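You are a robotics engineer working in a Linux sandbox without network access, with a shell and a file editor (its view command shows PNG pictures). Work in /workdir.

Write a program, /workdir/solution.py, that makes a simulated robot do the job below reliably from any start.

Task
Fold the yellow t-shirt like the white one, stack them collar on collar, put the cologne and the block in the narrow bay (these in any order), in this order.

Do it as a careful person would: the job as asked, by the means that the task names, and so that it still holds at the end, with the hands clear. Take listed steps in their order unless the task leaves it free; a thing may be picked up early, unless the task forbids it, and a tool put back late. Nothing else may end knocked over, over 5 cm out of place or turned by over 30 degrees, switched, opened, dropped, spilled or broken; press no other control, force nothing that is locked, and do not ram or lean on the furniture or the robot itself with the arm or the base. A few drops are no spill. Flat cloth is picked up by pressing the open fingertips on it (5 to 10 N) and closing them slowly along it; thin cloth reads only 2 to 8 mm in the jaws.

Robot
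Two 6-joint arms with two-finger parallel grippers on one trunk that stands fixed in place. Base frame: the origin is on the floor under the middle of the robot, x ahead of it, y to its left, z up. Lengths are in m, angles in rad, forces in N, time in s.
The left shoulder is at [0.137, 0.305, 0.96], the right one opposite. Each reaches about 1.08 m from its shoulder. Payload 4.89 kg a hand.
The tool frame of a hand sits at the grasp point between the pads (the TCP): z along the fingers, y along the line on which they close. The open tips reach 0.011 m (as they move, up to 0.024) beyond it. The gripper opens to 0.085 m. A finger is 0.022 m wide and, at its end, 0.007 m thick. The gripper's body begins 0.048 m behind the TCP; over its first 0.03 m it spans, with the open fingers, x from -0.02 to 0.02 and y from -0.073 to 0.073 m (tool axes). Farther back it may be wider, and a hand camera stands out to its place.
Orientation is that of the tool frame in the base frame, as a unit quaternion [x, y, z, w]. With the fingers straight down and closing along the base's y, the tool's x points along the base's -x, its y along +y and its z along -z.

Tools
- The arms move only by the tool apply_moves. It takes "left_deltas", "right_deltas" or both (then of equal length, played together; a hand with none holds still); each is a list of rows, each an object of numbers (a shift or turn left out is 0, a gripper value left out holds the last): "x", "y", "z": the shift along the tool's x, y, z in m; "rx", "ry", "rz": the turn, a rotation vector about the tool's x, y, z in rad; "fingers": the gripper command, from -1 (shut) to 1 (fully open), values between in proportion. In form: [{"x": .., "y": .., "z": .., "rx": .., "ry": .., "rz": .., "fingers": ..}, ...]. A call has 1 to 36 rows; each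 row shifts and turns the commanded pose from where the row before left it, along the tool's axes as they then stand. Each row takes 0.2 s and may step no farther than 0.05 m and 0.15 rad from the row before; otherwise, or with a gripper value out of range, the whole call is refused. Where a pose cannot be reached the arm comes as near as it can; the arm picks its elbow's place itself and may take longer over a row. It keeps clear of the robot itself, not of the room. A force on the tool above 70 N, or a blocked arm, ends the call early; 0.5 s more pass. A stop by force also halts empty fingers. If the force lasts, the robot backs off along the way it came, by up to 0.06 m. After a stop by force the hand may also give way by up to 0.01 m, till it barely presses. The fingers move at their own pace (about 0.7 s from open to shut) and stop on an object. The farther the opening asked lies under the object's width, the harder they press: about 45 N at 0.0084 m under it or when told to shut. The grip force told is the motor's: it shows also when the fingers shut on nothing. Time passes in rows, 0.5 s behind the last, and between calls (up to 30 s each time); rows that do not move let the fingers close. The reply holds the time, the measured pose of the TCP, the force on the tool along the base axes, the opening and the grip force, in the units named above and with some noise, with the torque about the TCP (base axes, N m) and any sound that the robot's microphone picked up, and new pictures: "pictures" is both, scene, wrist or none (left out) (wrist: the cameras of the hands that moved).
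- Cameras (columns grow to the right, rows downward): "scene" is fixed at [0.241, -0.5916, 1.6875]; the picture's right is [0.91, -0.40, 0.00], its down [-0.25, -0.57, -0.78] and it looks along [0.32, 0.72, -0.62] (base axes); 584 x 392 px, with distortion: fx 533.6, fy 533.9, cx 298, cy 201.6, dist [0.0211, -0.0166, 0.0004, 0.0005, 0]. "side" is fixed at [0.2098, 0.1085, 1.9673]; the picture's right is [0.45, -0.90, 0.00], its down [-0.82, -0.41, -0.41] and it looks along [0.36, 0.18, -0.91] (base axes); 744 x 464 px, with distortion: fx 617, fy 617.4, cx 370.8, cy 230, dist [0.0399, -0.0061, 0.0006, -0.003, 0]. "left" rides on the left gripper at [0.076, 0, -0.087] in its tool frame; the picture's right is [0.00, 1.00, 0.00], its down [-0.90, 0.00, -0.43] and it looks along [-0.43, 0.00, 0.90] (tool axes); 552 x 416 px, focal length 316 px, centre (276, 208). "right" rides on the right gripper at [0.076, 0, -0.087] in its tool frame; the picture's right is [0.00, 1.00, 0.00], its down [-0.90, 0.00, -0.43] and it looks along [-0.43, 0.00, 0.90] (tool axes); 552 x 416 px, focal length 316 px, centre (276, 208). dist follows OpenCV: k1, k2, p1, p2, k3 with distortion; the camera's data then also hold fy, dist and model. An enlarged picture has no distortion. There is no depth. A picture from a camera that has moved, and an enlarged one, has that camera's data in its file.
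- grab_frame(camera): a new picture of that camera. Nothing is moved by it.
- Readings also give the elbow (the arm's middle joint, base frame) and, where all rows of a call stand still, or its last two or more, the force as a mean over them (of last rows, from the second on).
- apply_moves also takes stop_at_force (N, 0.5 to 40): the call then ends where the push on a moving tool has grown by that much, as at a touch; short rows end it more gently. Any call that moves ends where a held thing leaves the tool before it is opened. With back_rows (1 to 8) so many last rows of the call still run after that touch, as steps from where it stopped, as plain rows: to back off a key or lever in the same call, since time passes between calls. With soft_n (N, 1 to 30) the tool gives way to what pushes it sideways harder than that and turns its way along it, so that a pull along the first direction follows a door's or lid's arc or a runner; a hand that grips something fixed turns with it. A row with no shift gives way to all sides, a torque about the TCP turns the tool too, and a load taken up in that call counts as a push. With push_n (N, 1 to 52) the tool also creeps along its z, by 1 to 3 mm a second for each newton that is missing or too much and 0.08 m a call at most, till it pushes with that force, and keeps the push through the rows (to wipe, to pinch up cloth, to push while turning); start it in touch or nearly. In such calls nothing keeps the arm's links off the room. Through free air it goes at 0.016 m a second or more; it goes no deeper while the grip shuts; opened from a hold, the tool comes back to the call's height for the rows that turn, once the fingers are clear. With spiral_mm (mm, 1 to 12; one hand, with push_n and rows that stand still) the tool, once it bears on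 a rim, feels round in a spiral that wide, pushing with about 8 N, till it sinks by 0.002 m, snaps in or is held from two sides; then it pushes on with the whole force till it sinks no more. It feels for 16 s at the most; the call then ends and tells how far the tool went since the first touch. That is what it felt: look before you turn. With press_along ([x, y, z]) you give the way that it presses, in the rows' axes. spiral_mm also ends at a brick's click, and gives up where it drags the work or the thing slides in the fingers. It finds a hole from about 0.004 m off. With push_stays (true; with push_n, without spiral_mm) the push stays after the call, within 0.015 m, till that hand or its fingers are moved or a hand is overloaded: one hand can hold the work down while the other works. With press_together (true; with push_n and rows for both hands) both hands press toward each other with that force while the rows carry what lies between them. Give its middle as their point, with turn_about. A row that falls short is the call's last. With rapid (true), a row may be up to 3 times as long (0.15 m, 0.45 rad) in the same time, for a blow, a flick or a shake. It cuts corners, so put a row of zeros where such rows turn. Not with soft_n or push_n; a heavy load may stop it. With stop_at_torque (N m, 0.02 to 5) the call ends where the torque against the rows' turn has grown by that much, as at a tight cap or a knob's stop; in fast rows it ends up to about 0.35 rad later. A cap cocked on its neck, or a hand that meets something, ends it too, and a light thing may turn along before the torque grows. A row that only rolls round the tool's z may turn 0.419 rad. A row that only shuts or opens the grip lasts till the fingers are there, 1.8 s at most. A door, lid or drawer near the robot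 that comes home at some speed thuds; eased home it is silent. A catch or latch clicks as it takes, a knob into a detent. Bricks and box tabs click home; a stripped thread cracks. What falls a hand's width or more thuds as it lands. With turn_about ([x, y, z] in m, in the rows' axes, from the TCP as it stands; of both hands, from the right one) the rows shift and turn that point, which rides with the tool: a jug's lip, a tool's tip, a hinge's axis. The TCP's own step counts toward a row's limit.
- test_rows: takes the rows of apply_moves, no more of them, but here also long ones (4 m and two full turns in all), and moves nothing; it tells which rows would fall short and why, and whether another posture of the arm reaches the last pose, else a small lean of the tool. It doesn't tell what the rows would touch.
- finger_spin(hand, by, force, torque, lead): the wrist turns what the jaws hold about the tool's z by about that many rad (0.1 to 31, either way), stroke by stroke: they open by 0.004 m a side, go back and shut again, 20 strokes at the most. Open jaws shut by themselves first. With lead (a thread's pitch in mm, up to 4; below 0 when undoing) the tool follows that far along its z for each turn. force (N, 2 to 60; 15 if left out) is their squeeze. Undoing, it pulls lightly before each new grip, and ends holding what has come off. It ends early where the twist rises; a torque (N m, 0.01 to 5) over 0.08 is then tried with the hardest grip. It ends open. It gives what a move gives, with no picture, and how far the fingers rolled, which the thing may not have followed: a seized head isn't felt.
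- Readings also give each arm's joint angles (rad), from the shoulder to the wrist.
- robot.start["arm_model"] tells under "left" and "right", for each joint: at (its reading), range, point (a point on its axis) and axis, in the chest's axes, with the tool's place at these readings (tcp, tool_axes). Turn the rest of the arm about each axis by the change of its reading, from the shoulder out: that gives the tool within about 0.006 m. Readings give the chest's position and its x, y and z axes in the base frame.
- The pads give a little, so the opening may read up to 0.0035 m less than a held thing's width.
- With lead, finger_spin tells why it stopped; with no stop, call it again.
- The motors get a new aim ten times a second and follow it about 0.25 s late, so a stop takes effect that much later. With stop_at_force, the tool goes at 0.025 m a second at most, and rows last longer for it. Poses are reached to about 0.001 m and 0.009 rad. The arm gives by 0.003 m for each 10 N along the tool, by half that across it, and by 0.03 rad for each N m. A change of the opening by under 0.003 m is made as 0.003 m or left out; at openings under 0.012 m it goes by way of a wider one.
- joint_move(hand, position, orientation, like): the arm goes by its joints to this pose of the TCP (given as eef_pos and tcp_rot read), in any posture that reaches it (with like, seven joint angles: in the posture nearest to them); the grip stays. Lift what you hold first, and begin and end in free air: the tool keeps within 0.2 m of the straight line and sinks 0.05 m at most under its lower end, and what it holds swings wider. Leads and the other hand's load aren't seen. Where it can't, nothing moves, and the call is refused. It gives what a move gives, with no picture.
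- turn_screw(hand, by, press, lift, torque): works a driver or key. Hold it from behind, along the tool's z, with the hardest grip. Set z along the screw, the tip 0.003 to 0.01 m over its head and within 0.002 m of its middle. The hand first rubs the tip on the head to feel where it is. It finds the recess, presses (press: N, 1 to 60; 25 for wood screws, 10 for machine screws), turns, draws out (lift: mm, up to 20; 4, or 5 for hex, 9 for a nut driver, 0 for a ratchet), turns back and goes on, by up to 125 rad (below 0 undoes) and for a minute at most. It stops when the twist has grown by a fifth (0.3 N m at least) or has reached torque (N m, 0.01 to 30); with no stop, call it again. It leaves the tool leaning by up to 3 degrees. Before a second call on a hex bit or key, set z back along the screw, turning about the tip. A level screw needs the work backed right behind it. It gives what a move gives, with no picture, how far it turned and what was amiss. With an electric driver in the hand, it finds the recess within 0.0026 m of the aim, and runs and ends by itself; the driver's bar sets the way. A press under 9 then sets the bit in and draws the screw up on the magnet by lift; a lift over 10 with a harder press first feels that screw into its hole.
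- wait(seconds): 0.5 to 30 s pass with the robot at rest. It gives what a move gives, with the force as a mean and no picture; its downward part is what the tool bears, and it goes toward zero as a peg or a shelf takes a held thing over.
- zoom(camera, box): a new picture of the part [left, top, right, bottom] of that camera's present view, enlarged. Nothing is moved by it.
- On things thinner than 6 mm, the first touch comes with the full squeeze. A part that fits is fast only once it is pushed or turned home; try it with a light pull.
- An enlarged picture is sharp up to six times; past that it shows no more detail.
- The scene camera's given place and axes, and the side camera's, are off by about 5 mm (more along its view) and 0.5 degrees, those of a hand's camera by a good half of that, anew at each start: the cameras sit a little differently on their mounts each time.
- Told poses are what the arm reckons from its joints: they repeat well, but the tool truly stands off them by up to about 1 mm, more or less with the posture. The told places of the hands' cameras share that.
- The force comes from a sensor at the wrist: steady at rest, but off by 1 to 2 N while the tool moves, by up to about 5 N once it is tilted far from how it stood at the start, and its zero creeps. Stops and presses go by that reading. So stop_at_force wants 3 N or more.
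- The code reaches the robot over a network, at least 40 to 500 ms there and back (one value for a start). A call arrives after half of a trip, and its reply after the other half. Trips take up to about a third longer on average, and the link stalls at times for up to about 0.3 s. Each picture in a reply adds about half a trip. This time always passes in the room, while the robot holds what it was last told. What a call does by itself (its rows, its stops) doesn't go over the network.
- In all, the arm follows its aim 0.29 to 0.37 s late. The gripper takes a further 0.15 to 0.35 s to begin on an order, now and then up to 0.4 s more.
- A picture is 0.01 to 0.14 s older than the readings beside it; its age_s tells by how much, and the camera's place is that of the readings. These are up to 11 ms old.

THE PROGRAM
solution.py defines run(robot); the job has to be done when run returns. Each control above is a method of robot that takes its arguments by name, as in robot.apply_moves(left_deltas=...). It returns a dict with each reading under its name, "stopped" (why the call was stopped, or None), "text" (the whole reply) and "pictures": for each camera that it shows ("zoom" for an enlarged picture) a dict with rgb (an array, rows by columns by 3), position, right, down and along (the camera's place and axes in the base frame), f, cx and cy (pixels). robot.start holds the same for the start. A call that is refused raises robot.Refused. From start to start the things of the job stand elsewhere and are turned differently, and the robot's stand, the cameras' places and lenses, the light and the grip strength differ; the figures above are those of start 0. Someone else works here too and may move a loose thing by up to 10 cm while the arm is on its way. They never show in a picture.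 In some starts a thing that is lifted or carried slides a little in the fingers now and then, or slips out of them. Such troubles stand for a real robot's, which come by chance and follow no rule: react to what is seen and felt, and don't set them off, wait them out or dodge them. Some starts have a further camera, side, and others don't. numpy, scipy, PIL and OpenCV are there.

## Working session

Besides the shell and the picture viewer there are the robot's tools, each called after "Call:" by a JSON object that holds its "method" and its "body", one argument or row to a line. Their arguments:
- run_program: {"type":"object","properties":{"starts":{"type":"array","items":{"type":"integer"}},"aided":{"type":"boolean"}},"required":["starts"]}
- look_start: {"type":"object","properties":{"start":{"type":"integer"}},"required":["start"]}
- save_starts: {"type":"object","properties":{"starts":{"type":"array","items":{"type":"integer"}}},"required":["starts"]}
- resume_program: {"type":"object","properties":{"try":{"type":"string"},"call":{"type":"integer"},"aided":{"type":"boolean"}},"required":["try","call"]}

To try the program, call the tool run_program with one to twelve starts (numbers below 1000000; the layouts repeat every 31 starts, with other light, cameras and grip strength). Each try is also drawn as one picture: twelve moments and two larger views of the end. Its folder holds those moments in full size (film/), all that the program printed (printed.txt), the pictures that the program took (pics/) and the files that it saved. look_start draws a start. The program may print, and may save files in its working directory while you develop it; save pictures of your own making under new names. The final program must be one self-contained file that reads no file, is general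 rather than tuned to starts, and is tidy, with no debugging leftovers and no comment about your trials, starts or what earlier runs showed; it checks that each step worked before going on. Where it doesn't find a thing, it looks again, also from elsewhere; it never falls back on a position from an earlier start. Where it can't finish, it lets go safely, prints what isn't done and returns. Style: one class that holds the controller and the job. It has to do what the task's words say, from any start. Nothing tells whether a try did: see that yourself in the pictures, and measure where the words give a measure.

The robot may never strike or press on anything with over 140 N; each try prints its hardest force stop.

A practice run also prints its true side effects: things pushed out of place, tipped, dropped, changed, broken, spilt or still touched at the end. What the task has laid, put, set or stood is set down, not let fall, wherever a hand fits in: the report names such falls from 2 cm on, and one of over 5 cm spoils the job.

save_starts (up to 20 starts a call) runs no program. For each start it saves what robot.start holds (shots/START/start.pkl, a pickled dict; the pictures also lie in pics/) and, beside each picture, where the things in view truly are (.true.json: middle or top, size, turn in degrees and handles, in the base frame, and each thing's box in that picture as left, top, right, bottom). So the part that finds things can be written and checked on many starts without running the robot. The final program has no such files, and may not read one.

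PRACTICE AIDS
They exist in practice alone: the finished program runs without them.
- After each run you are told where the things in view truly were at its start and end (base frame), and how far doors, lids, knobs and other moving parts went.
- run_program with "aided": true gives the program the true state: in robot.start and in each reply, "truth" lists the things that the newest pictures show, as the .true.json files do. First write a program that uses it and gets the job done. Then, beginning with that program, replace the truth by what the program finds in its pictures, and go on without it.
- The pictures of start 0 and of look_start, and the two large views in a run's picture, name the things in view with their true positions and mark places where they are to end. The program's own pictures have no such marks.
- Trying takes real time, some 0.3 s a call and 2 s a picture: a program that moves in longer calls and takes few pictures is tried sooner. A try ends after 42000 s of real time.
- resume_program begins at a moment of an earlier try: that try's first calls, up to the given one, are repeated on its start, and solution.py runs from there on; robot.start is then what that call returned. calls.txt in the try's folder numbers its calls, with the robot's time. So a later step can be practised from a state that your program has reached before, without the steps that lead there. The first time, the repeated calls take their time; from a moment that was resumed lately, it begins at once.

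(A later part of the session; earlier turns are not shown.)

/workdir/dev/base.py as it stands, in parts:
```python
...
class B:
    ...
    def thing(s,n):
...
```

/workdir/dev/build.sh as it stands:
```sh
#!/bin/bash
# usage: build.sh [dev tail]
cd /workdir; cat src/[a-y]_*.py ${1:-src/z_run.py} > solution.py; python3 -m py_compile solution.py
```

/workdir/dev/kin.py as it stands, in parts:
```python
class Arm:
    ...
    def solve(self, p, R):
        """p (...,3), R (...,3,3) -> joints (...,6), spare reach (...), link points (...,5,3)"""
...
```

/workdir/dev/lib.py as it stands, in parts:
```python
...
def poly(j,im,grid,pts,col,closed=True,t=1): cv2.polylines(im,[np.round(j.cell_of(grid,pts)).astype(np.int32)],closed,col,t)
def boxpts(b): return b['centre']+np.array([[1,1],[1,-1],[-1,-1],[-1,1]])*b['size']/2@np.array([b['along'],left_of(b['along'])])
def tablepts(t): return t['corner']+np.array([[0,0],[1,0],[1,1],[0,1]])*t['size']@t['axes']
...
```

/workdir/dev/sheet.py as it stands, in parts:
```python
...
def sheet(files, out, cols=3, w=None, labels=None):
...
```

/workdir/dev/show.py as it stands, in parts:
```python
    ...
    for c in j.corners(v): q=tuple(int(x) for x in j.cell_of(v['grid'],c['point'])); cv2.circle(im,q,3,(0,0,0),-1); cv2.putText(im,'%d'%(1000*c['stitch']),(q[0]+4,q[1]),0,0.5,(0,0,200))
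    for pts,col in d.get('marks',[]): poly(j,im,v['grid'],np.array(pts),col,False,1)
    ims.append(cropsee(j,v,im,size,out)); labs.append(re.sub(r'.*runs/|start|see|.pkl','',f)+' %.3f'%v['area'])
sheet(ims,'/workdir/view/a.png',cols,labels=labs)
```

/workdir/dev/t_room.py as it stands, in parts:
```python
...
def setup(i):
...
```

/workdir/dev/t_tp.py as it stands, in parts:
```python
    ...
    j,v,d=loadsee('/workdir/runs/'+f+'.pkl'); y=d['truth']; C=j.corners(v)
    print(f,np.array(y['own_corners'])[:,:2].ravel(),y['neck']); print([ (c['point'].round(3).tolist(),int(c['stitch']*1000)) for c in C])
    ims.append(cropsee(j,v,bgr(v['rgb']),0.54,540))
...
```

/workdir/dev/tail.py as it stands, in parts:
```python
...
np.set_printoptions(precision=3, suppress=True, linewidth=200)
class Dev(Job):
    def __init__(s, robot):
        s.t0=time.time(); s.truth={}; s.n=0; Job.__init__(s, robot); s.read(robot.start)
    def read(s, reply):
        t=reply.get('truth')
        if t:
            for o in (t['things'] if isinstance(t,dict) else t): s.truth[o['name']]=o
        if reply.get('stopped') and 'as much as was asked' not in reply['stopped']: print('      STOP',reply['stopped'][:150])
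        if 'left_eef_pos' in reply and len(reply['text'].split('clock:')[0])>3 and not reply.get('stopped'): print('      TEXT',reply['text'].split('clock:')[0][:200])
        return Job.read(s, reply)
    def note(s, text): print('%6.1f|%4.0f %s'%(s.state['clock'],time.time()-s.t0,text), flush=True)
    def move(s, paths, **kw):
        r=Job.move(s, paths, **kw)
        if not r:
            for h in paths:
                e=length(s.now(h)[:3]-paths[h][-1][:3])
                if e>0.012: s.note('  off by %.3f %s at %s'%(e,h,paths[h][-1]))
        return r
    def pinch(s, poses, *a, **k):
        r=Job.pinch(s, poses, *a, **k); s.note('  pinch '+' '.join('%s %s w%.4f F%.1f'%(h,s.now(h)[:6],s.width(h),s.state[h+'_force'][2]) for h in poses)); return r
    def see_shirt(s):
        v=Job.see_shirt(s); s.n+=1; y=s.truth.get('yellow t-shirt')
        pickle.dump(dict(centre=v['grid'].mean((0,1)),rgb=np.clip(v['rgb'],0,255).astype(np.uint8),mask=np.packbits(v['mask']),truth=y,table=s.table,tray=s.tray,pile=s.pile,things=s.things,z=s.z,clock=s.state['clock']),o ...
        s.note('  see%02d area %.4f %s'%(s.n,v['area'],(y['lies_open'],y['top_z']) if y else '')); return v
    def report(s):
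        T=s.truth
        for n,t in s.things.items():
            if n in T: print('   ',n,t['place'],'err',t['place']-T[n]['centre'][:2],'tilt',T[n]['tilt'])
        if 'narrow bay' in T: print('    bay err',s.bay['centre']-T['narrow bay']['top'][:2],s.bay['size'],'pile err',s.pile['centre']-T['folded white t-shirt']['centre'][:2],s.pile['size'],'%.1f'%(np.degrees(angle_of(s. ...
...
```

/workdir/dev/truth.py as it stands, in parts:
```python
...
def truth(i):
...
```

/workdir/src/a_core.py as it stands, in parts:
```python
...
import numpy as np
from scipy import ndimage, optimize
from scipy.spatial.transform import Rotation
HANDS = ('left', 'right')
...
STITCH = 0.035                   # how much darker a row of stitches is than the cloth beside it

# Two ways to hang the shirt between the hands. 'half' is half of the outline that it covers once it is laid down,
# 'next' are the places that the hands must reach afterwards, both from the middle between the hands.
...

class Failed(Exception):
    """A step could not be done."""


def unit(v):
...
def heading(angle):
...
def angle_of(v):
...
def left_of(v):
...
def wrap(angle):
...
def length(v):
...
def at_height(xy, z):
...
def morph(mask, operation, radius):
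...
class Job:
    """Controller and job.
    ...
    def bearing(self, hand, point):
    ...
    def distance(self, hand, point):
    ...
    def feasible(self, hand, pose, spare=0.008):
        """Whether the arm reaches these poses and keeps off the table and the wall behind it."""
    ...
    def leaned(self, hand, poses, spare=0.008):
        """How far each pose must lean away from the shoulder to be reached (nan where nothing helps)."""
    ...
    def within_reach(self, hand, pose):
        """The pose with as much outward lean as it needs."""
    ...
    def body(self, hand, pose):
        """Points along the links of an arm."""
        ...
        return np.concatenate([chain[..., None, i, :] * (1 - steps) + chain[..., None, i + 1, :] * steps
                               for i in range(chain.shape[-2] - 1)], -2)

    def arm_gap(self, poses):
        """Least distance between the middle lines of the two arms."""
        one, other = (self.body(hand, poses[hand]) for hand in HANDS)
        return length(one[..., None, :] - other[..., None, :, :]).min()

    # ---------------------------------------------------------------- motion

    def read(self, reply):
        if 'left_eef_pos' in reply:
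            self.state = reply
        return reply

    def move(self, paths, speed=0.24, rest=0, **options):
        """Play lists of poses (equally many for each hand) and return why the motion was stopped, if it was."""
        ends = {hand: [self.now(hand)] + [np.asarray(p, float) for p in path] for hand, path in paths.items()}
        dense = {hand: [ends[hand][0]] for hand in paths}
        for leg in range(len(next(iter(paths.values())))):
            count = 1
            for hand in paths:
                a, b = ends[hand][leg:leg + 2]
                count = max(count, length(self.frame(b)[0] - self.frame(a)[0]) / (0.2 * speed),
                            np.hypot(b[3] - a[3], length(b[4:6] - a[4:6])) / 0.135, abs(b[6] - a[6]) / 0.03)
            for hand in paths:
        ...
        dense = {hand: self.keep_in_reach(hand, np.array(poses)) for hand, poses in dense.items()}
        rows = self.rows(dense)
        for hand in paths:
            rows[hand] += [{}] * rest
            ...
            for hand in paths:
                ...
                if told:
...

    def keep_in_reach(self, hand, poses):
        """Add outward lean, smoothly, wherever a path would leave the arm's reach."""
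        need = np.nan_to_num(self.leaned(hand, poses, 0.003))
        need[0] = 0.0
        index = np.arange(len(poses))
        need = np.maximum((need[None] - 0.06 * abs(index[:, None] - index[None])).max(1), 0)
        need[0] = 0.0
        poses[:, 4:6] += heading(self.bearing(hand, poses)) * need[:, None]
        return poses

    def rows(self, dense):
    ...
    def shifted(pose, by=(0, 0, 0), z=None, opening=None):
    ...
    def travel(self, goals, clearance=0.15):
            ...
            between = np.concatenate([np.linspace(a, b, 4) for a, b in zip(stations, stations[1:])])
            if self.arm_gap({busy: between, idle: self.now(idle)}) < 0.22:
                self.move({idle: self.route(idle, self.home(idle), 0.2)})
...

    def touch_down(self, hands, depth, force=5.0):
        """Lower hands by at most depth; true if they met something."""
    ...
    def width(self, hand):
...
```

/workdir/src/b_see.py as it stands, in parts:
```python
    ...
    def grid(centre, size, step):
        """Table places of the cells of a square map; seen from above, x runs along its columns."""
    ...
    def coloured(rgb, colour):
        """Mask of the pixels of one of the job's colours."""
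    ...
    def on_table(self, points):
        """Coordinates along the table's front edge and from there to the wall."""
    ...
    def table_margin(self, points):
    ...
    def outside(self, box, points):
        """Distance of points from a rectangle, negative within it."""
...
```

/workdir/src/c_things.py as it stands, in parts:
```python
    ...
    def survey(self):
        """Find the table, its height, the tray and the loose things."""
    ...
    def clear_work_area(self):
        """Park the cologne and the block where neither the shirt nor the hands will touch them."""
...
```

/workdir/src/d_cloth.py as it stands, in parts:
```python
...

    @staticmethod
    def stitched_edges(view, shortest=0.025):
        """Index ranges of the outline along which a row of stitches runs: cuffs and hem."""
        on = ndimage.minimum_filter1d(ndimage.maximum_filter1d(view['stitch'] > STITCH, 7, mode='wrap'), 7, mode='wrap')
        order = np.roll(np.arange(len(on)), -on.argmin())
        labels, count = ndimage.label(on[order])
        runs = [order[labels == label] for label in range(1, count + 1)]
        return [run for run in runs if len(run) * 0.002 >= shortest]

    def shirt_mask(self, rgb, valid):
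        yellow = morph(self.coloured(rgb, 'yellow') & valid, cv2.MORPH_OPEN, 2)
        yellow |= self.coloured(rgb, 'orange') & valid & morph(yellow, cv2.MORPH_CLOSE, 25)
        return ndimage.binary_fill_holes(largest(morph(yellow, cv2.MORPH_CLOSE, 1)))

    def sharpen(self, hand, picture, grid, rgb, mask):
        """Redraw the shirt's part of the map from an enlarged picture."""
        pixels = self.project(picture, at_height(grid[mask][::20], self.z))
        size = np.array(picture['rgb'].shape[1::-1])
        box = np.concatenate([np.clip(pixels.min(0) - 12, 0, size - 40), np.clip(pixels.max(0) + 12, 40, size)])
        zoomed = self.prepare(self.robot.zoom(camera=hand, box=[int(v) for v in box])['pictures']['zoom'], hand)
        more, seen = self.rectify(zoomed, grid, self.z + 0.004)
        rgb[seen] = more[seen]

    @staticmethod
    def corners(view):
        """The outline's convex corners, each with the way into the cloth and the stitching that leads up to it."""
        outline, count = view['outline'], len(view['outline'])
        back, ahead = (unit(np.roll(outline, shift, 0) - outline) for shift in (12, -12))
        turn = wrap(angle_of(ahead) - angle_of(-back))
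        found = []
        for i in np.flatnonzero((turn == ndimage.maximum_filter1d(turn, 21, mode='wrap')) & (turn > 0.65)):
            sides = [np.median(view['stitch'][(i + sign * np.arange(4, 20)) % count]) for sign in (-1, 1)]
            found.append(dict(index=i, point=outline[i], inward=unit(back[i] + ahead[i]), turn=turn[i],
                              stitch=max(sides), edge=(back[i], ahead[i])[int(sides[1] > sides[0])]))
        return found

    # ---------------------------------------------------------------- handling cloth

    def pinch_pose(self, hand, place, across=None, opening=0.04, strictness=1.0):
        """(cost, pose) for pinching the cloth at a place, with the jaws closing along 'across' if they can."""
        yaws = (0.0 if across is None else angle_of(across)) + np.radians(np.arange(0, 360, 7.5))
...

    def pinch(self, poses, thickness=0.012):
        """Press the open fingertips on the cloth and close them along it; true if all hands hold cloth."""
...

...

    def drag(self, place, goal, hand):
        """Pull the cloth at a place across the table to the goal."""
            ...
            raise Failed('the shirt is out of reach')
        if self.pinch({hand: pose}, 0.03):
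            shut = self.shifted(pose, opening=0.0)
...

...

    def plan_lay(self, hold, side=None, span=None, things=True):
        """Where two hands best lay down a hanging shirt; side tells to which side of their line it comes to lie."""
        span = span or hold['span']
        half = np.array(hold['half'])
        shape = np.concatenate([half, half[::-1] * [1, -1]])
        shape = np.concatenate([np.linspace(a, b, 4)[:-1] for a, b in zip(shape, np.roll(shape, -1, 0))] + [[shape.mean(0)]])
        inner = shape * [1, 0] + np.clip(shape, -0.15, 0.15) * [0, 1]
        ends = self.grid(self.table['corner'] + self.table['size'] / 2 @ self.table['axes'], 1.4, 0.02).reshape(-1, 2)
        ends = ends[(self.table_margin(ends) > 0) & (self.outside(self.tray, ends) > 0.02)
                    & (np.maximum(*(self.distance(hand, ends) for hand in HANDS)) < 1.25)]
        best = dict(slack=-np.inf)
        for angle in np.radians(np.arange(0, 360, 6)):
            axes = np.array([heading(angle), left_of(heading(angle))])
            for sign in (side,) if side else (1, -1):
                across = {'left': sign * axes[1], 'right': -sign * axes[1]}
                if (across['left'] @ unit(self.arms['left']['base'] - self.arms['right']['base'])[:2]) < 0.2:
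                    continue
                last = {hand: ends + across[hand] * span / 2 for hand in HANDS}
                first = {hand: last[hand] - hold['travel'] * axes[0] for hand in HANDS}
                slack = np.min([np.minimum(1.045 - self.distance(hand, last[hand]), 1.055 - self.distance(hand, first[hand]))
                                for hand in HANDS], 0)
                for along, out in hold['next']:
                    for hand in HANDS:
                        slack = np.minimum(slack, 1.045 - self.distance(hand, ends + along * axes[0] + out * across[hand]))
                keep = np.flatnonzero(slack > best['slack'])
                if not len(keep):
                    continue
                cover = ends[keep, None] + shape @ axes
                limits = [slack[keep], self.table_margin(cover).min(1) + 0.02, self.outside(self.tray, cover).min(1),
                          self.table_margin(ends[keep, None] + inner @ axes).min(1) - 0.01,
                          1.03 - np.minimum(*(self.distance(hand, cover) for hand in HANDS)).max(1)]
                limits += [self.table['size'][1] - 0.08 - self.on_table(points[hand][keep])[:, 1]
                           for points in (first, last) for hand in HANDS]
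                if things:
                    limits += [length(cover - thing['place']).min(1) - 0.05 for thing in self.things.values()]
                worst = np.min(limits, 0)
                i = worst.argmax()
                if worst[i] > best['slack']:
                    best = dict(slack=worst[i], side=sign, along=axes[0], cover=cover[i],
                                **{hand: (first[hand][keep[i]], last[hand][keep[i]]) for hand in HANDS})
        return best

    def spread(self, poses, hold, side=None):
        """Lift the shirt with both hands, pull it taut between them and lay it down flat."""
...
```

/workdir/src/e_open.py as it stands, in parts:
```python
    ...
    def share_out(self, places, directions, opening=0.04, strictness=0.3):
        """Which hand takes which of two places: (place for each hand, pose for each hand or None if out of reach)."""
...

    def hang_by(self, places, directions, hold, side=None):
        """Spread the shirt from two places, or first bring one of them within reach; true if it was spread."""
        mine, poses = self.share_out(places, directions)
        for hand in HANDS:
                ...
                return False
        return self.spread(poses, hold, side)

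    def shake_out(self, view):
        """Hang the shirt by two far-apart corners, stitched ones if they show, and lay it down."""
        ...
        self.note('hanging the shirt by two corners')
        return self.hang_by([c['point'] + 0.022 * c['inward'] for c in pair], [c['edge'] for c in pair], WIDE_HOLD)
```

View /workdir/view/a.png

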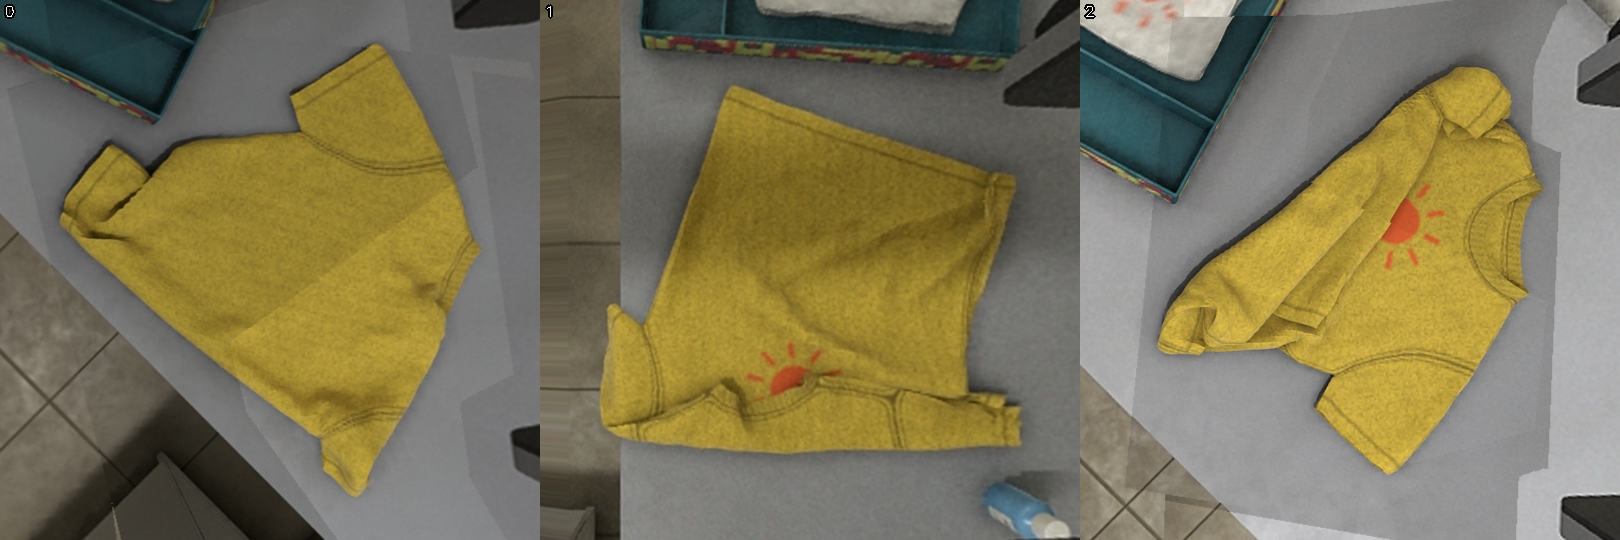

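```bash
cd /workdir; python3 - <<'E'
s=open('src/a_core.py').read()
s=s.replace('''# Two ways to hang''','''# Half of the flat shirt's outline (along from the hem, across from the middle), and the edges between its points.
PATTERN = np.array([(0.0, 0.0), (0.0, 0.149), (0.253, 0.152), (0.24, 0.184), (0.32, 0.244), (0.402, 0.135),
                    (0.44, 0.054), (0.427, 0.03), (0.423, 0.0)])
EDGES = ('hem', 'side', 'armpit', 'cuff', 'sleeve', 'shoulder', 'collar', 'collar')

# Two ways to hang''')
s=s.replace("from scipy import ndimage, optimize","from scipy import ndimage, optimize, spatial")
a=s.index("    def arm_gap("); b=s.index("    # ---------------------------------------------------------------- motion")
s=s[:a]+'''    def arm_gap(self, poses):
        """Room between the two arms, less what the robot keeps free round its links, for each pair of poses."""
        one, other = (self.body(hand, poses[hand]) for hand in HANDS)
        radii = np.repeat([0.135, 0.06, 0.065, 0.05, 0.05, 0.045, 0.035], 8)
        return (length(one[..., None, :] - other[..., None, :, :]) - radii - radii[:, None]).min((-1, -2))

    def keep_apart(self, dense):
        """Lean the hand that reaches across outward, which draws its wrist away from the other arm."""
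        hand = max(HANDS, key=lambda hand: self.distance(hand, dense[hand]).mean() - abs(dense[hand][:, 1].mean() - self.arms[hand]['base'][1]) * -1)
        outward, need = heading(self.bearing(hand, dense[hand])), np.zeros(len(dense[hand]))
        for _ in range(10):
            trial = dense[hand].copy()
            trial[:, 4:6] += outward * (need[:, None] + 0.1)
            now = dense[hand] + np.pad(outward * need[:, None], ((0, 0), (4, 1)))
            gap = self.arm_gap({**dense, hand: now})
            more = (gap < 0) & (self.arm_gap({**dense, hand: trial}) > gap) & self.feasible(hand, trial, 0.0)
            if not more.any():
                break
            need += 0.1 * more
        dense[hand][:, 4:6] += outward * self.ramped(need)[:, None]

'''+s[b:]
s=s.replace("self.distance(hand, dense[hand]).mean() - abs(dense[hand][:, 1].mean() - self.arms[hand]['base'][1]) * -1)","abs(dense[hand][:, 1].mean() - self.arms[hand]['base'][1]))")
s=s.replace('''        rows = self.rows(dense)
''','''        if len(dense) == 2:
            self.keep_apart(dense)
        rows = self.rows(dense)
''')
s=s.replace('''        need = np.nan_to_num(self.leaned(hand, poses, 0.003))
        need[0] = 0.0
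        index = np.arange(len(poses))
        need = np.maximum((need[None] - 0.06 * abs(index[:, None] - index[None])).max(1), 0)
        need[0] = 0.0
        poses[:, 4:6] += heading(self.bearing(hand, poses)) * need[:, None]
        return poses
''','''        need = self.ramped(np.nan_to_num(self.leaned(hand, poses, 0.003)))
        poses[:, 4:6] += heading(self.bearing(hand, poses)) * need[:, None]
        return poses

    @staticmethod
    def ramped(need):
        """The least values along a path that cover the needs, change gently and begin at zero."""
        index = np.arange(len(need))
        return np.maximum((need * (index > 0) - 0.06 * abs(index[:, None] - index)).max(1), 0) * (index > 0)
''')
s=s.replace("if self.arm_gap({busy: between, idle: self.now(idle)}) < 0.22:","if self.arm_gap({busy: between, idle: self.now(idle)}).min() < 0.05:")
open('src/a_core.py','w').write(s)
s=open('src/d_cloth.py').read()
s=s.replace('''    # ---------------------------------------------------------------- handling cloth
''','''    @staticmethod
    def pattern():
        """Points round the flat shirt with their inward normals, the names of their edges and their sides."""
        rows = []
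        for side in (1, -1):
            for name, a, b in zip(EDGES, PATTERN * [1, side], PATTERN[1:] * [1, side]):
                count = int(round(length(b - a) / 0.008))
                rows += [(a + (b - a) * (i + 0.5) / count, -side * left_of(unit(b - a)), name, side) for i in range(count)]
        return [np.array(column) for column in zip(*rows)]

    def fit_pattern(self, view):
        """Lay the flat pattern over the part of the shirt that matches it best, and tell which edges lie in place."""
        points, normals, names, sides = self.pattern()
        stitched = np.isin(names, ('hem', 'cuff', 'collar'))
        weights = np.where(stitched, 1.6, 1.0)
        outline, inward, marked = view['outline'], view['inward'], view['stitch'] > STITCH
        low = outline.min(0) - 0.6
        guesses = []
        for angle in np.radians(np.arange(0, 360, 5)):
            axes = np.array([heading(angle), left_of(heading(angle))])
            i, k = np.nonzero((normals @ axes @ inward[::4].T > 0.975) & (stitched[:, None] == marked[::4]))
            cells = ((outline[::4][k] - (points[i] - [0.25, 0]) @ axes - low) / 0.012).astype(int)
            votes = np.zeros((180, 180))
            np.add.at(votes, tuple(cells.T), weights[i])
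            votes = ndimage.uniform_filter(votes, 2)
            peak = np.unravel_index(votes.argmax(), votes.shape)
            guesses.append((votes[peak], angle, low + np.array(peak) * 0.012 - 0.25 * axes[0]))
        tree = spatial.cKDTree(np.hstack([outline, 0.02 * inward]))
        inner = view['grid'][::10, ::10][view['mask'][::10, ::10]]
        hull = np.concatenate([PATTERN, PATTERN[::-1] * [1, -1]]).astype(np.float32)
        fits = []
        for _, angle, origin in sorted(guesses, key=lambda guess: -guess[0])[:14]:
            for reach in (0.025, 0.02, 0.016, 0.014, 0.014, 0.014):
                axes = np.array([heading(angle), left_of(heading(angle))])
                placed, facing = origin + points @ axes, normals @ axes
                miss, nearest = tree.query(np.hstack([placed, 0.02 * facing]))
                agree = np.where(marked[nearest] == stitched, 1.0, 0.35)
                pull = weights * agree * np.maximum(1 - (miss / reach) ** 2, 0)
                slopes = np.column_stack([facing, (left_of(placed - placed.mean(0)) * facing).sum(1)])
                gaps = ((outline[nearest] - placed) * facing).sum(1)
                step = np.linalg.solve((slopes.T * pull) @ slopes + np.diag([0.3, 0.3, 0.005]), slopes.T @ (pull * gaps))
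                origin, angle = origin + step[:2] + step[2] * left_of(origin - placed.mean(0)), angle + step[2]
            stray = sum(cv2.pointPolygonTest(hull, tuple(map(float, p)), True) < -0.015 for p in (inner - origin) @ axes.T)
            in_place = {(name, side): np.mean(((miss < 0.018) & (marked[nearest] | ~stitched))[(names == name) & (sides == side)])
                        for name in set(EDGES) for side in (1, -1)}
            fits.append(dict(score=(pull.sum() - 0.12 * stray) / weights.sum(), origin=origin, axes=axes, in_place=in_place))
        return max(fits, key=lambda fit: fit['score'])

    # ---------------------------------------------------------------- handling cloth
''')
open('src/d_cloth.py','w').write(s)
s=open('dev/show.py').read()
s=s.replace("    for pts,col in","    t0=time.time(); F=j.fit_pattern(v); poly(j,im,v['grid'],F['origin']+np.concatenate([PATTERN,PATTERN[::-1]*[1,-1]])@F['axes'],(255,0,0))\n    for pts,col in").replace("' %.3f'%v['area']","' %.3f s%.2f'%(v['area'],F['score'])")
open('dev/show.py','w').write(s)
E
cd dev; time python3 show.py 0.66 420 4 ../runs/008_start{0,2,4,11}/see03.pkl ../runs/008_start13/see04.pkl ../runs/008_start{19,20}/see03.pkl ../runs/008_start30/see01.pkl
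```

```text
real	0m1.838s
user	0m1.802s
sys	0m0.134s
```

View /workdir/view/a.png

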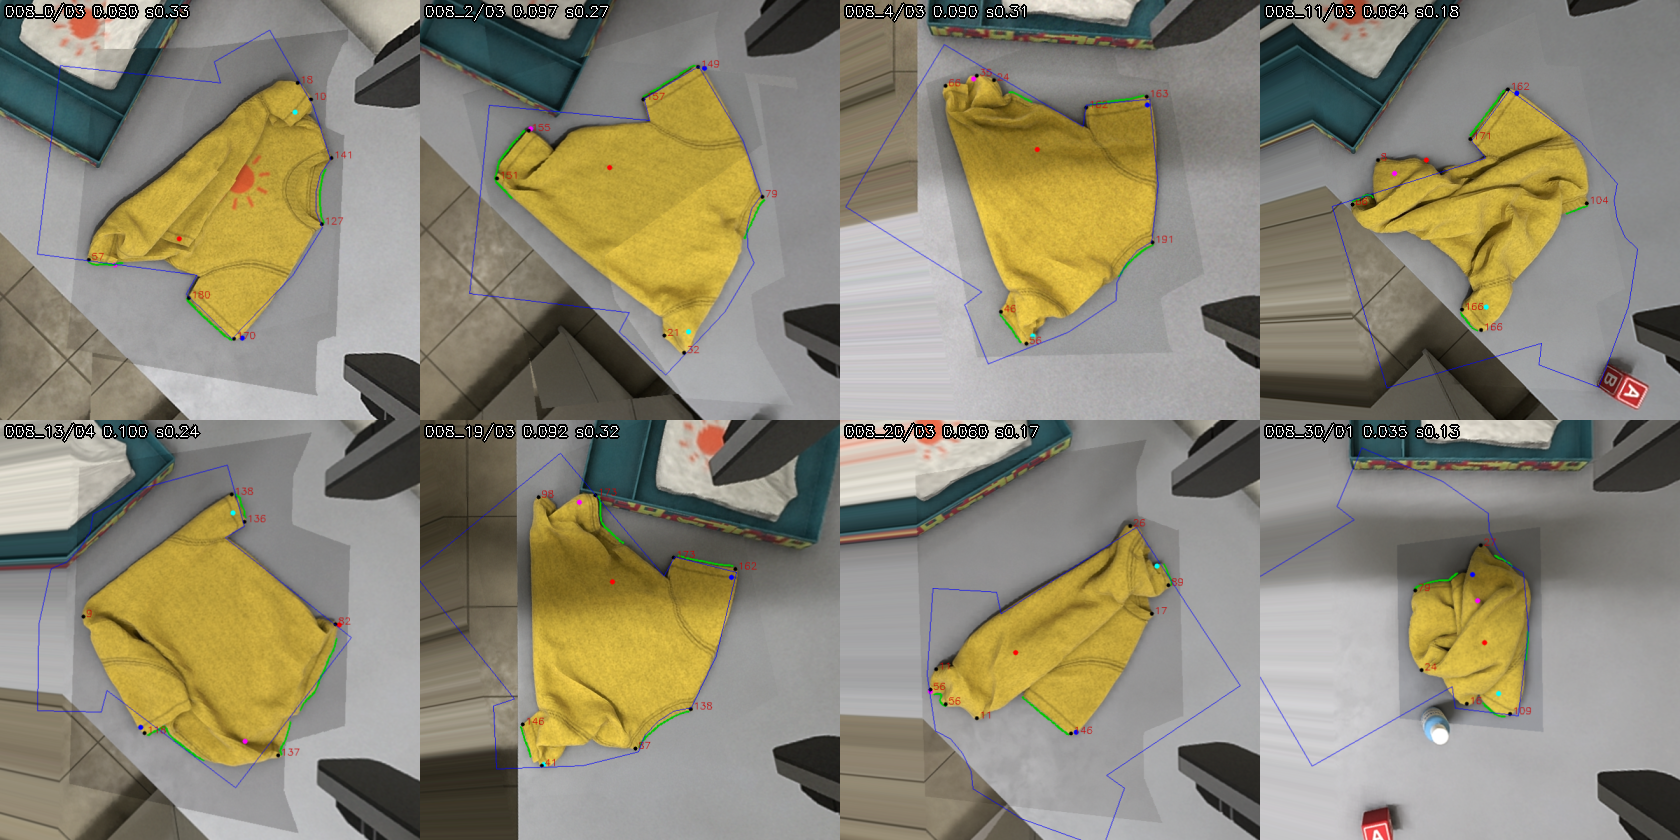

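```bash
cd /workdir/dev; cat > t_plan.py <<'E'
from t_room import *
j,t=setup(4); j.table=None
for z in(.012,.03,.1,.2,.3,.42):
    out=[]
    for yaw in(0,1.57):
        P=np.array([[.06+r,.42,.74+z,yaw,0,0,0] for r in np.arange(.9,1.2,.005)]); l=j.leaned('left',P,0.003); k=np.flatnonzero(np.isfinite(l))[-1]; out.append('%.3f lean %.2f'%(P[k,0]-.06,l[k]))
    print(z,out)
E
python3 t_plan.py
```

```text
0.012 ['1.065 lean 0.70', '1.075 lean 0.75']
0.03 ['1.085 lean 0.85', '1.085 lean 0.85']
0.1 ['1.100 lean 1.00', '1.100 lean 1.00']
0.2 ['1.105 lean 1.10', '1.105 lean 1.10']
0.3 ['1.105 lean 1.25', '1.105 lean 1.25']
0.42 ['1.090 lean 1.35', '1.090 lean 1.35']
```

```bash
cd /workdir; python3 - <<'E'
s=open('src/a_core.py').read()
a=s.index("# Two ways to hang"); b=s.index("class Failed")
s=s[:a]+'''# Ways to hang the shirt between the hands: the likely and the longest span, the length that hangs down, and half
# of the outline that it covers once it is laid down, from the middle between the hands.
CORNER_HOLD = dict(span=0.37, longest=0.5, hang=0.31, half=[(0.02, 0.22), (-0.2, 0.2), (-0.3, 0.08)])
SHOULDER_HOLD = dict(span=0.22, longest=0.33, hang=0.405, half=(PATTERN[1:7] - [0.4, 0])[::-1])
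HEM_HOLD = dict(span=0.25, longest=0.31, hang=0.425, half=[0.015, 0] - PATTERN[1:7] * [1, -1])


'''+s[b:]
open('src/a_core.py','w').write(s)
s=open('src/d_cloth.py').read()
a=s.index("    def plan_lay("); b=s.index("    def spread(")
s=s[:a]+'''    def plan_lay(self, hold, side=None, span=None, things=True):
        """Where two hands best lay down a hanging shirt; side tells to which side of their line it comes to lie."""
        span, travel = span or hold['span'], hold['hang']
        half = np.array(hold['half'])
        shape = np.concatenate([half, half[::-1] * [1, -1]])
        shape = np.concatenate([np.linspace(a, b, 4)[:-1] for a, b in zip(shape, np.roll(shape, -1, 0))] + [[shape.mean(0)]])
        trunk = np.clip(shape, [-1, -0.15], [1, 0.15])
        ends = self.grid(self.table['corner'] + self.table['size'] / 2 @ self.table['axes'], 1.4, 0.015).reshape(-1, 2)
        ends = ends[(self.table_margin(ends) > 0) & (self.outside(self.tray, ends) > 0.02)
                    & (np.maximum(*(self.distance(hand, ends) for hand in HANDS)) < 1.25)]
        plans = []
        for angle in np.radians(np.arange(0, 360, 5)):
            axes = np.array([heading(angle), left_of(heading(angle))])
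            for sign in (side,) if side else (1, -1):
                across = {'left': sign * axes[1], 'right': -sign * axes[1]}
                if (across['left'] @ unit(self.arms['left']['base'] - self.arms['right']['base'])[:2]) < 0.1:
                    continue
                last = {hand: ends + across[hand] * span / 2 for hand in HANDS}
                first = {hand: last[hand] - travel * axes[0] for hand in HANDS}
                slack = np.min([np.minimum(1.05 - self.distance(hand, last[hand]), 1.085 - self.distance(hand, first[hand]))
                                for hand in HANDS], 0)
                keep = np.flatnonzero(slack > -0.12)
                if not len(keep):
                    continue
                cover = ends[keep, None] + shape @ axes
                limits = [slack[keep], self.table_margin(cover).min(1) + 0.03, self.outside(self.tray, cover).min(1),
                          self.table_margin(ends[keep, None] + trunk @ axes).min(1) - 0.005,
                          1.04 - np.minimum(*(self.distance(hand, cover) for hand in HANDS)).max(1)]
                limits += [self.table['size'][1] - 0.07 - self.on_table(points[hand][keep])[:, 1]
                           for points in (first, last) for hand in HANDS]
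                if things:
                    limits += [length(cover - thing['place']).min(1) - 0.045 for thing in self.things.values()]
                worst = np.min(limits, 0)
                best = np.argsort(-worst)[:12]
                stations = {}
                for hand in HANDS:
                    places = np.linspace(at_height(first[hand][keep[best]], self.z + travel),
                                         at_height(last[hand][keep[best]], self.z), 4)
                    lean = np.clip(0.3 + 3 * (self.distance(hand, places) - 0.8), 0, 0.7 + 2 * (places[..., 2] - self.z))
                    bearing = self.bearing(hand, places)[..., None]
                    stations[hand] = np.concatenate([places, bearing, lean[..., None] * heading(bearing[..., 0]), 0 * bearing], -1)
                worst = np.minimum(worst[best], self.arm_gap(stations).min(0))
                i, k = best[worst.argmax()], keep[best[worst.argmax()]]
                plans.append(dict(slack=worst.max(), side=sign, along=axes[0], cover=cover[i],
                                  **{hand: (first[hand][k], last[hand][k]) for hand in HANDS}))
        if not plans:
            raise Failed('there is no room to spread the shirt')
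        return max(plans, key=lambda plan: plan['slack'])

'''+s[b:]
open('src/d_cloth.py','w').write(s)
E
cd dev; cat > t_plan.py <<'E'
from t_room import *
ims=[]
for i in range(31):
    j,t=setup(i); out=[]; t0=time.time()
    g=j.grid([0.8,0],1.8,0.007); im=np.zeros(g.shape[:2]+(3,),np.uint8); poly(j,im,g,tablepts(j.table),(200,200,200)); poly(j,im,g,boxpts(j.tray),(200,200,0))
    for name,H in(('cor',CORNER_HOLD),('sho',SHOULDER_HOLD),('hem',HEM_HOLD)):
        out.append(name)
        for sd in(1,-1):
            p=j.plan_lay(H,sd); out.append('%3.0f'%(1000*p['slack']))
            if name=='sho': poly(j,im,g,p['cover'][:-1],(0,255,255) if sd==1 else (0,0,255))
    print('%2d'%i,' '.join(out),end='\n' if i%3==2 else ' | '); ims.append(im[:,30:220])
print(time.time()-t0); sheet(ims[:22],'/workdir/view/a.png',11)
E
python3 t_plan.py
```

```text
 0 cor  73  83 sho  47  35 hem  30  59 |  1 cor  67  81 sho  46  43 hem  29  63 |  2 cor  31  30 sho   6   2 hem   1   4
 3 cor  69  82 sho  48  46 hem  32  69 |  4 cor  54  61 sho  20  19 hem  20  20 |  5 cor  62  75 sho  28  27 hem  17  47
 6 cor  56  67 sho  26  21 hem  25  24 |  7 cor  60  72 sho  29  24 hem  20  45 |  8 cor  66  80 sho  46  44 hem  32  69
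 9 cor  47  50 sho  23  16 hem  20  22 | 10 cor  53  68 sho  29  22 hem  19  40 | 11 cor  13  -3 sho -29 -32 hem -33 -31
12 cor  64  49 sho  29  20 hem  19  25 | 13 cor  44  60 sho  22  15 hem  16  28 | 14 cor  45  62 sho  27  19 hem  15  33
15 cor  41  52 sho   4  -1 hem   2   3 | 16 cor  54  64 sho  25  20 hem  20  17 | 17 cor  63  74 sho  30  26 hem  20  43
18 cor  74  88 sho  53  48 hem  36  68 | 19 cor  27  39 sho  -5  -3 hem  -0  -8 | 20 cor  76  90 sho  49  51 hem  38  62
21 cor  55  52 sho   3  -2 hem   2   3 | 22 cor  64  75 sho  29  24 hem  16  49 | 23 cor  33  42 sho   2  -3 hem  -2   2
24 cor  41  52 sho   2  -3 hem  -1   3 | 25 cor  75  90 sho  48  46 hem  36  59 | 26 cor  48  55 sho  16  20 hem  17  14
27 cor  74  88 sho  48  45 hem  36  68 | 28 cor  45  52 sho   5  -1 hem   2   3 | 29 cor  50  57 sho  13  23 hem  19  15
30 cor  20  33 sho  -9  -4 hem  -2 -12 | 2.472031593322754
```

View /workdir/view/a.png

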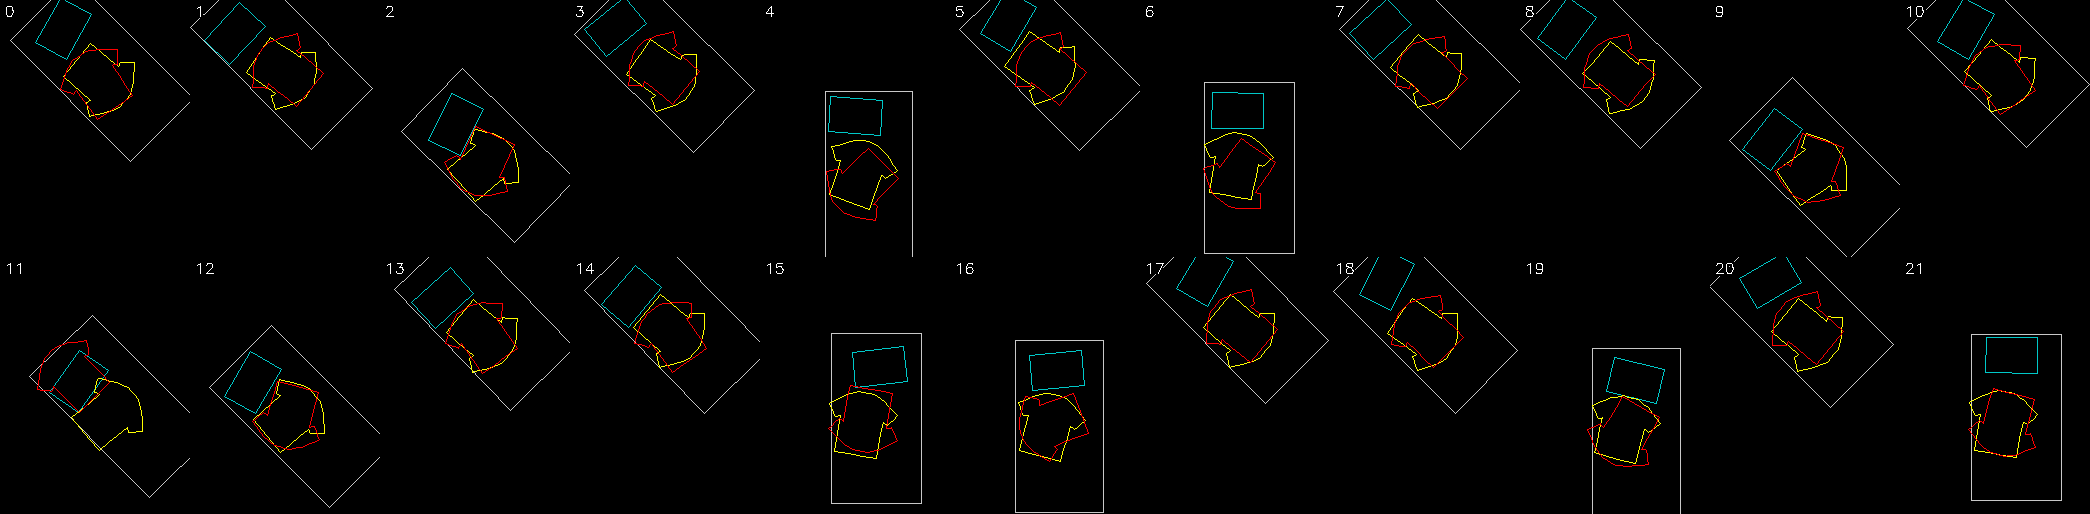

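```bash
cd /workdir; python3 - <<'E'
s=open('src/d_cloth.py').read()
s=s.replace("shape = np.concatenate([np.linspace(a, b, 4)[:-1] for a, b in zip(shape, np.roll(shape, -1, 0))] + [[shape.mean(0)]])",
"rim = [np.linspace(a, b, 4)[:-1] for a, b in zip(shape, np.roll(shape, -1, 0))]\n        shape = np.concatenate(rim + [(shape + shape.mean(0)) / 2, [shape.mean(0)]])")
s=s.replace('''        return max(plans, key=lambda plan: plan['slack'])
''','''        plan = max(plans, key=lambda plan: plan['slack'])
        for _ in range(10):
            back = {hand: plan[hand][0] - 0.01 * plan['along'] for hand in HANDS}
            if all(0.42 < self.distance(hand, back[hand]) < 1.08 and self.outside(self.tray, back[hand]) > 0.05
                   and self.on_table(back[hand])[1] < self.table['size'][1] - 0.07 for hand in HANDS):
                plan.update({hand: (back[hand], plan[hand][1]) for hand in HANDS})
        return plan
''')
a=s.index("    def pinch(self"); b=s.index("    def drag(")
s=s[:a]+'''    def contact(self, pose, opening):
        """The pose with this opening, raised or lowered so that its lowest fingertip is at the pose's height."""
        facing = heading(pose[3])
        rise = 0.011 * abs(pose[4:6] @ facing) + (opening / 2 + 0.004) * abs(pose[4:6] @ left_of(facing))
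        return self.shifted(pose, [0, 0, 0.9 * rise - 1.6 * opening ** 2], opening=opening)

    def pinch(self, poses, thickness=0.008):
        """Press the open fingertips on the cloth and close them along it; true if all hands hold cloth."""
        self.travel({hand: self.contact(self.shifted(pose, z=self.z + thickness + 0.002), pose[6])
                     for hand, pose in poses.items()}, 0.1)
        for hand in poses:
            self.touch_down([hand], thickness + 0.01)
        paths = {}
        for hand, pose in poses.items():
            down = self.now(hand)
            paths[hand] = [self.shifted(down, [0, 0, 1.6 * (1 - part ** 2) * pose[6] ** 2 - 0.0015], opening=pose[6] * part)
                           for part in (0.65, 0.3, 0.0)]
        self.move(paths, rest=2)
        return all(self.holds_cloth(hand) for hand in poses)

    def holds_cloth(self, hand):
        return self.width(hand) > 0.0008

    def release(self, hands, opening=0.04):
        """Open the jaws where they stand, which spreads the pinched pleat again, and lift the hands."""
        paths = {}
        for hand in hands:
            pose = self.now(hand)
            pose[2] -= self.contact(pose, 0.0)[2] - pose[2]
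            paths[hand] = [self.contact(pose, opening * part) for part in (0.5, 1.0)]
            paths[hand] += [paths[hand][-1]] + [self.shifted(paths[hand][-1], [0, 0, rise]) for rise in (0.015, 0.09)]
        self.move(paths)

'''+s[b:]
a=s.index("    def spread(")
s=s[:a]+'''    def spread(self, poses, hold, side=None, thickness=0.008):
        """Lift the shirt with both hands, pull it taut between them and lay it down flat."""
        span = length(poses['left'][:2] - poses['right'][:2])
        line = angle_of(poses['left'][:2] - poses['right'][:2])
        plan = self.plan_lay(hold, side)
        if not self.pinch(poses, thickness):
            self.release(HANDS)
            return False

        def held(middle, direction, width, height):
            """Both hands' poses for a hold of this width; they turn with the line between them."""
            result = {}
            for hand, sign in zip(HANDS, (1, -1)):
                pose = self.pose(hand, at_height(middle + sign * width / 2 * heading(direction), self.z + height), 0.0, opening=0.0)
                bearing = self.bearing(hand, pose)
                pose[3] = bearing + np.clip(poses[hand][3] + wrap(direction - line) - bearing, -2.7, 2.7)
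                pose[4:6] = -sign * min(height, 0.15) * heading(direction)
                result[hand] = self.within_reach(hand, pose)
            return result

        def play(*stages, **options):
            return self.move({hand: [stage[hand] for stage in stages] for hand in HANDS}, **options)

        first, last = (np.array(plan['left']) + plan['right']) / 2
        direction, top = angle_of(plan['left'][0] - plan['right'][0]), hold['hang'] + 0.02
        start, over = (poses['left'][:2] + poses['right'][:2]) / 2, (first + last) / 2
        span = min(span - 0.015, hold['span'])
        taut = held(over, direction, hold['longest'], top)
        loose = held(over, direction, span, top)
        for hand in HANDS:
            loose[hand][3:6] = taut[hand][3:6]
        play({hand: self.shifted(self.now(hand), [0, 0, 0.03]) for hand in HANDS},
             held(0.6 * start + 0.4 * over, line + 0.25 * wrap(direction - line), span, 0.55 * top), loose)
        play({hand: self.shifted(self.now(hand), taut[hand][:3] - loose[hand][:3]) for hand in HANDS}, stop_at_force=3.5)
        span = length(self.now('left')[:2] - self.now('right')[:2]) - 0.012
        self.note('the shirt hangs %.2f m wide' % span)
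        if abs(span - hold['span']) > 0.025:
            plan = self.plan_lay(hold, plan['side'], span)
            first, last = (np.array(plan['left']) + plan['right']) / 2
            direction = angle_of(plan['left'][0] - plan['right'][0])
        stages = [held(first + part * (last - first), direction, span, height)
                  for part, height in ((0, top), (0.22, top - 0.06), (0.66, 0.5 * top), (0.95, 0.045), (1, 0.015), (1, 0.005))]
        stages[-1] = {hand: self.contact(self.shifted(stages[-2][hand], z=self.z + 0.003), 0.0) for hand in HANDS}
        play(*stages)
        held_on = all(self.holds_cloth(hand) for hand in HANDS)
        self.release(HANDS)
        self.shirt_at, self.shirt_top = plan['cover'][-1], 0.04
        return held_on
'''
s=s.replace("if self.pinch({hand: pose}, 0.03):","if self.pinch({hand: pose}, 0.02):")
open('src/d_cloth.py','w').write(s)
s=open('src/e_open.py').read()
s=s.replace("WIDE_HOLD)","CORNER_HOLD, thickness=0.016)").replace("hold, side=None):","hold, flip=None, thickness=0.008, opening=0.036):").replace("self.share_out(places, directions)","self.share_out(places, directions, opening)")
s=s.replace("        return self.spread(poses, hold, side)","""        side = np.sign(left_of(sum(places) / 2 - self.shirt_at) @ (mine['left'] - mine['right']))
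        return self.spread(poses, hold, None if flip is None else int(-side if flip else side), thickness)""")
s+='''
    def edge_grip(self, view, point, inset=0.013):
        """A place just inside the outline next to a point, and the outline's direction there."""
        i = length(view['outline'] - point).argmin()
        return view['outline'][i] + inset * view['inward'][i], left_of(view['inward'][i])

    def face_up(self, view):
        """Whether the print on the shirt's front shows."""
        return (self.coloured(view['rgb'], 'orange') & morph(view['mask'], cv2.MORPH_ERODE, 4)).sum() > 120
'''
open('src/e_open.py','w').write(s)
E
cat > dev/e7.py <<'E'
def run(robot):
    import os; S=int(os.getcwd().split('start')[-1])
    j=Dev(robot); j.survey(); j.see_shirt(); j.clear_work_area()
    for k in range(4):
        if j.shake_out(j.see_shirt()): break
    X={0:.115,4:.115,2:.115,20:.17,6:.17,9:.17,1:.14,16:.14}[S]
    for k in range(3):
        v=j.see_shirt(); F=j.fit_pattern(v); j.note('score %.2f up %d'%(F['score'],j.face_up(v)))
        if F['score']<.22: j.shake_out(v); continue
        y=np.interp(X,[.054,.135,.244],[.44,.402,.32]); G=[j.edge_grip(v,F['origin']+np.array([y,s*X])@F['axes']) for s in(1,-1)]
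        H=dict(SHOULDER_HOLD,span=2*X-.03,longest=2*X+.09,hang=y-.01,half=(PATTERN[1:7]-[y-.01,0])[::-1])
        if j.hang_by([g[0] for g in G],[g[1] for g in G],H,flip=j.face_up(v)): break
    for k in range(2):
        v=j.see_shirt(); F=j.fit_pattern(v); j.note('score %.2f up %d'%(F['score'],j.face_up(v)))
        c=np.array(j.truth['yellow t-shirt']['own_corners'])[:2,:2]; e=unit(c[1]-c[0]); n=left_of(e)*np.sign(left_of(e)@(j.shirt_at-c[0]))
        if j.hang_by([c[0]+.024*e+.013*n,c[1]-.024*e+.013*n],[e,e],HEM_HOLD,flip=j.face_up(v)): break
    j.see_shirt()
E
sed -i "s/s.note('  pinch '+' '.join('%s %s w%.4f F%.1f'%(h,s.now(h)\[:6\],s.width(h),s.state\[h+'_force'\]\[2\]) for h in poses))/s.note('  pinch '+' '.join('%s z%.0f t%.1f w%.0f F%.0f'%(h[0],1000*(s.now(h)[2]-s.z),length(s.now(h)[4:6]),1000*s.width(h),s.state[h+'_force'][2]) for h in poses))/" dev/devjob.py
python3 - <<'E'
s=open('/workdir/dev/devjob.py').read()
s=s.replace("def note(s, text): print('%6.1f|%4.0f %s'%(s.state['clock'],time.time()-s.t0,text), flush=True)","""def note(s, text):
        with open('log.txt','a') as f: f.write('%5.0f|%4.0f %s\\n'%(s.state['clock'],time.time()-s.t0,text))""")
s=s.replace("print('      STOP',reply['stopped'][:150])","s.note('STOP '+reply['stopped'][:110])").replace("print('      TEXT',reply['text'].split('clock:')[0][:200])","s.note('TEXT '+reply['text'].split('clock:')[0][:150])")
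s=s.replace("s.t0=time.time(); s.truth={}; s.n=0; Job.__init__(s, robot)","s.t0=time.time(); s.truth={}; s.n=0; Job.__init__(s, robot)")
s=s.replace("s.note('  see%02d area %.4f %s'%(s.n,v['area'],(y['lies_open'],y['top_z']) if y else ''))","s.note('  see%02d area %.4f %s call %d'%(s.n,v['area'],(y['lies_open'],y['top_z']) if y else '',s.robot.n))")
s=s.replace("class Dev(Job):","""class Counted:
    def __init__(s,r): s.r=r; s.n=0; s.start=r.start; s.Refused=r.Refused
    def __getattr__(s,k):
        f=getattr(s.r,k)
        def g(**a): s.n+=1; return f(**a)
        return g
class Dev(Job):""").replace("Job.__init__(s, robot)","Job.__init__(s, Counted(robot))")
s=s.replace("pile=s.pile,","pile=s.pile,bay=s.bay,gains=s.gains,call=s.robot.n,")
open('/workdir/dev/devjob.py','w').write(s)
E
cat dev/devjob.py dev/e7.py > dev/tail.py; dev/build.sh dev/tail.py
```

```text
(no output)
```

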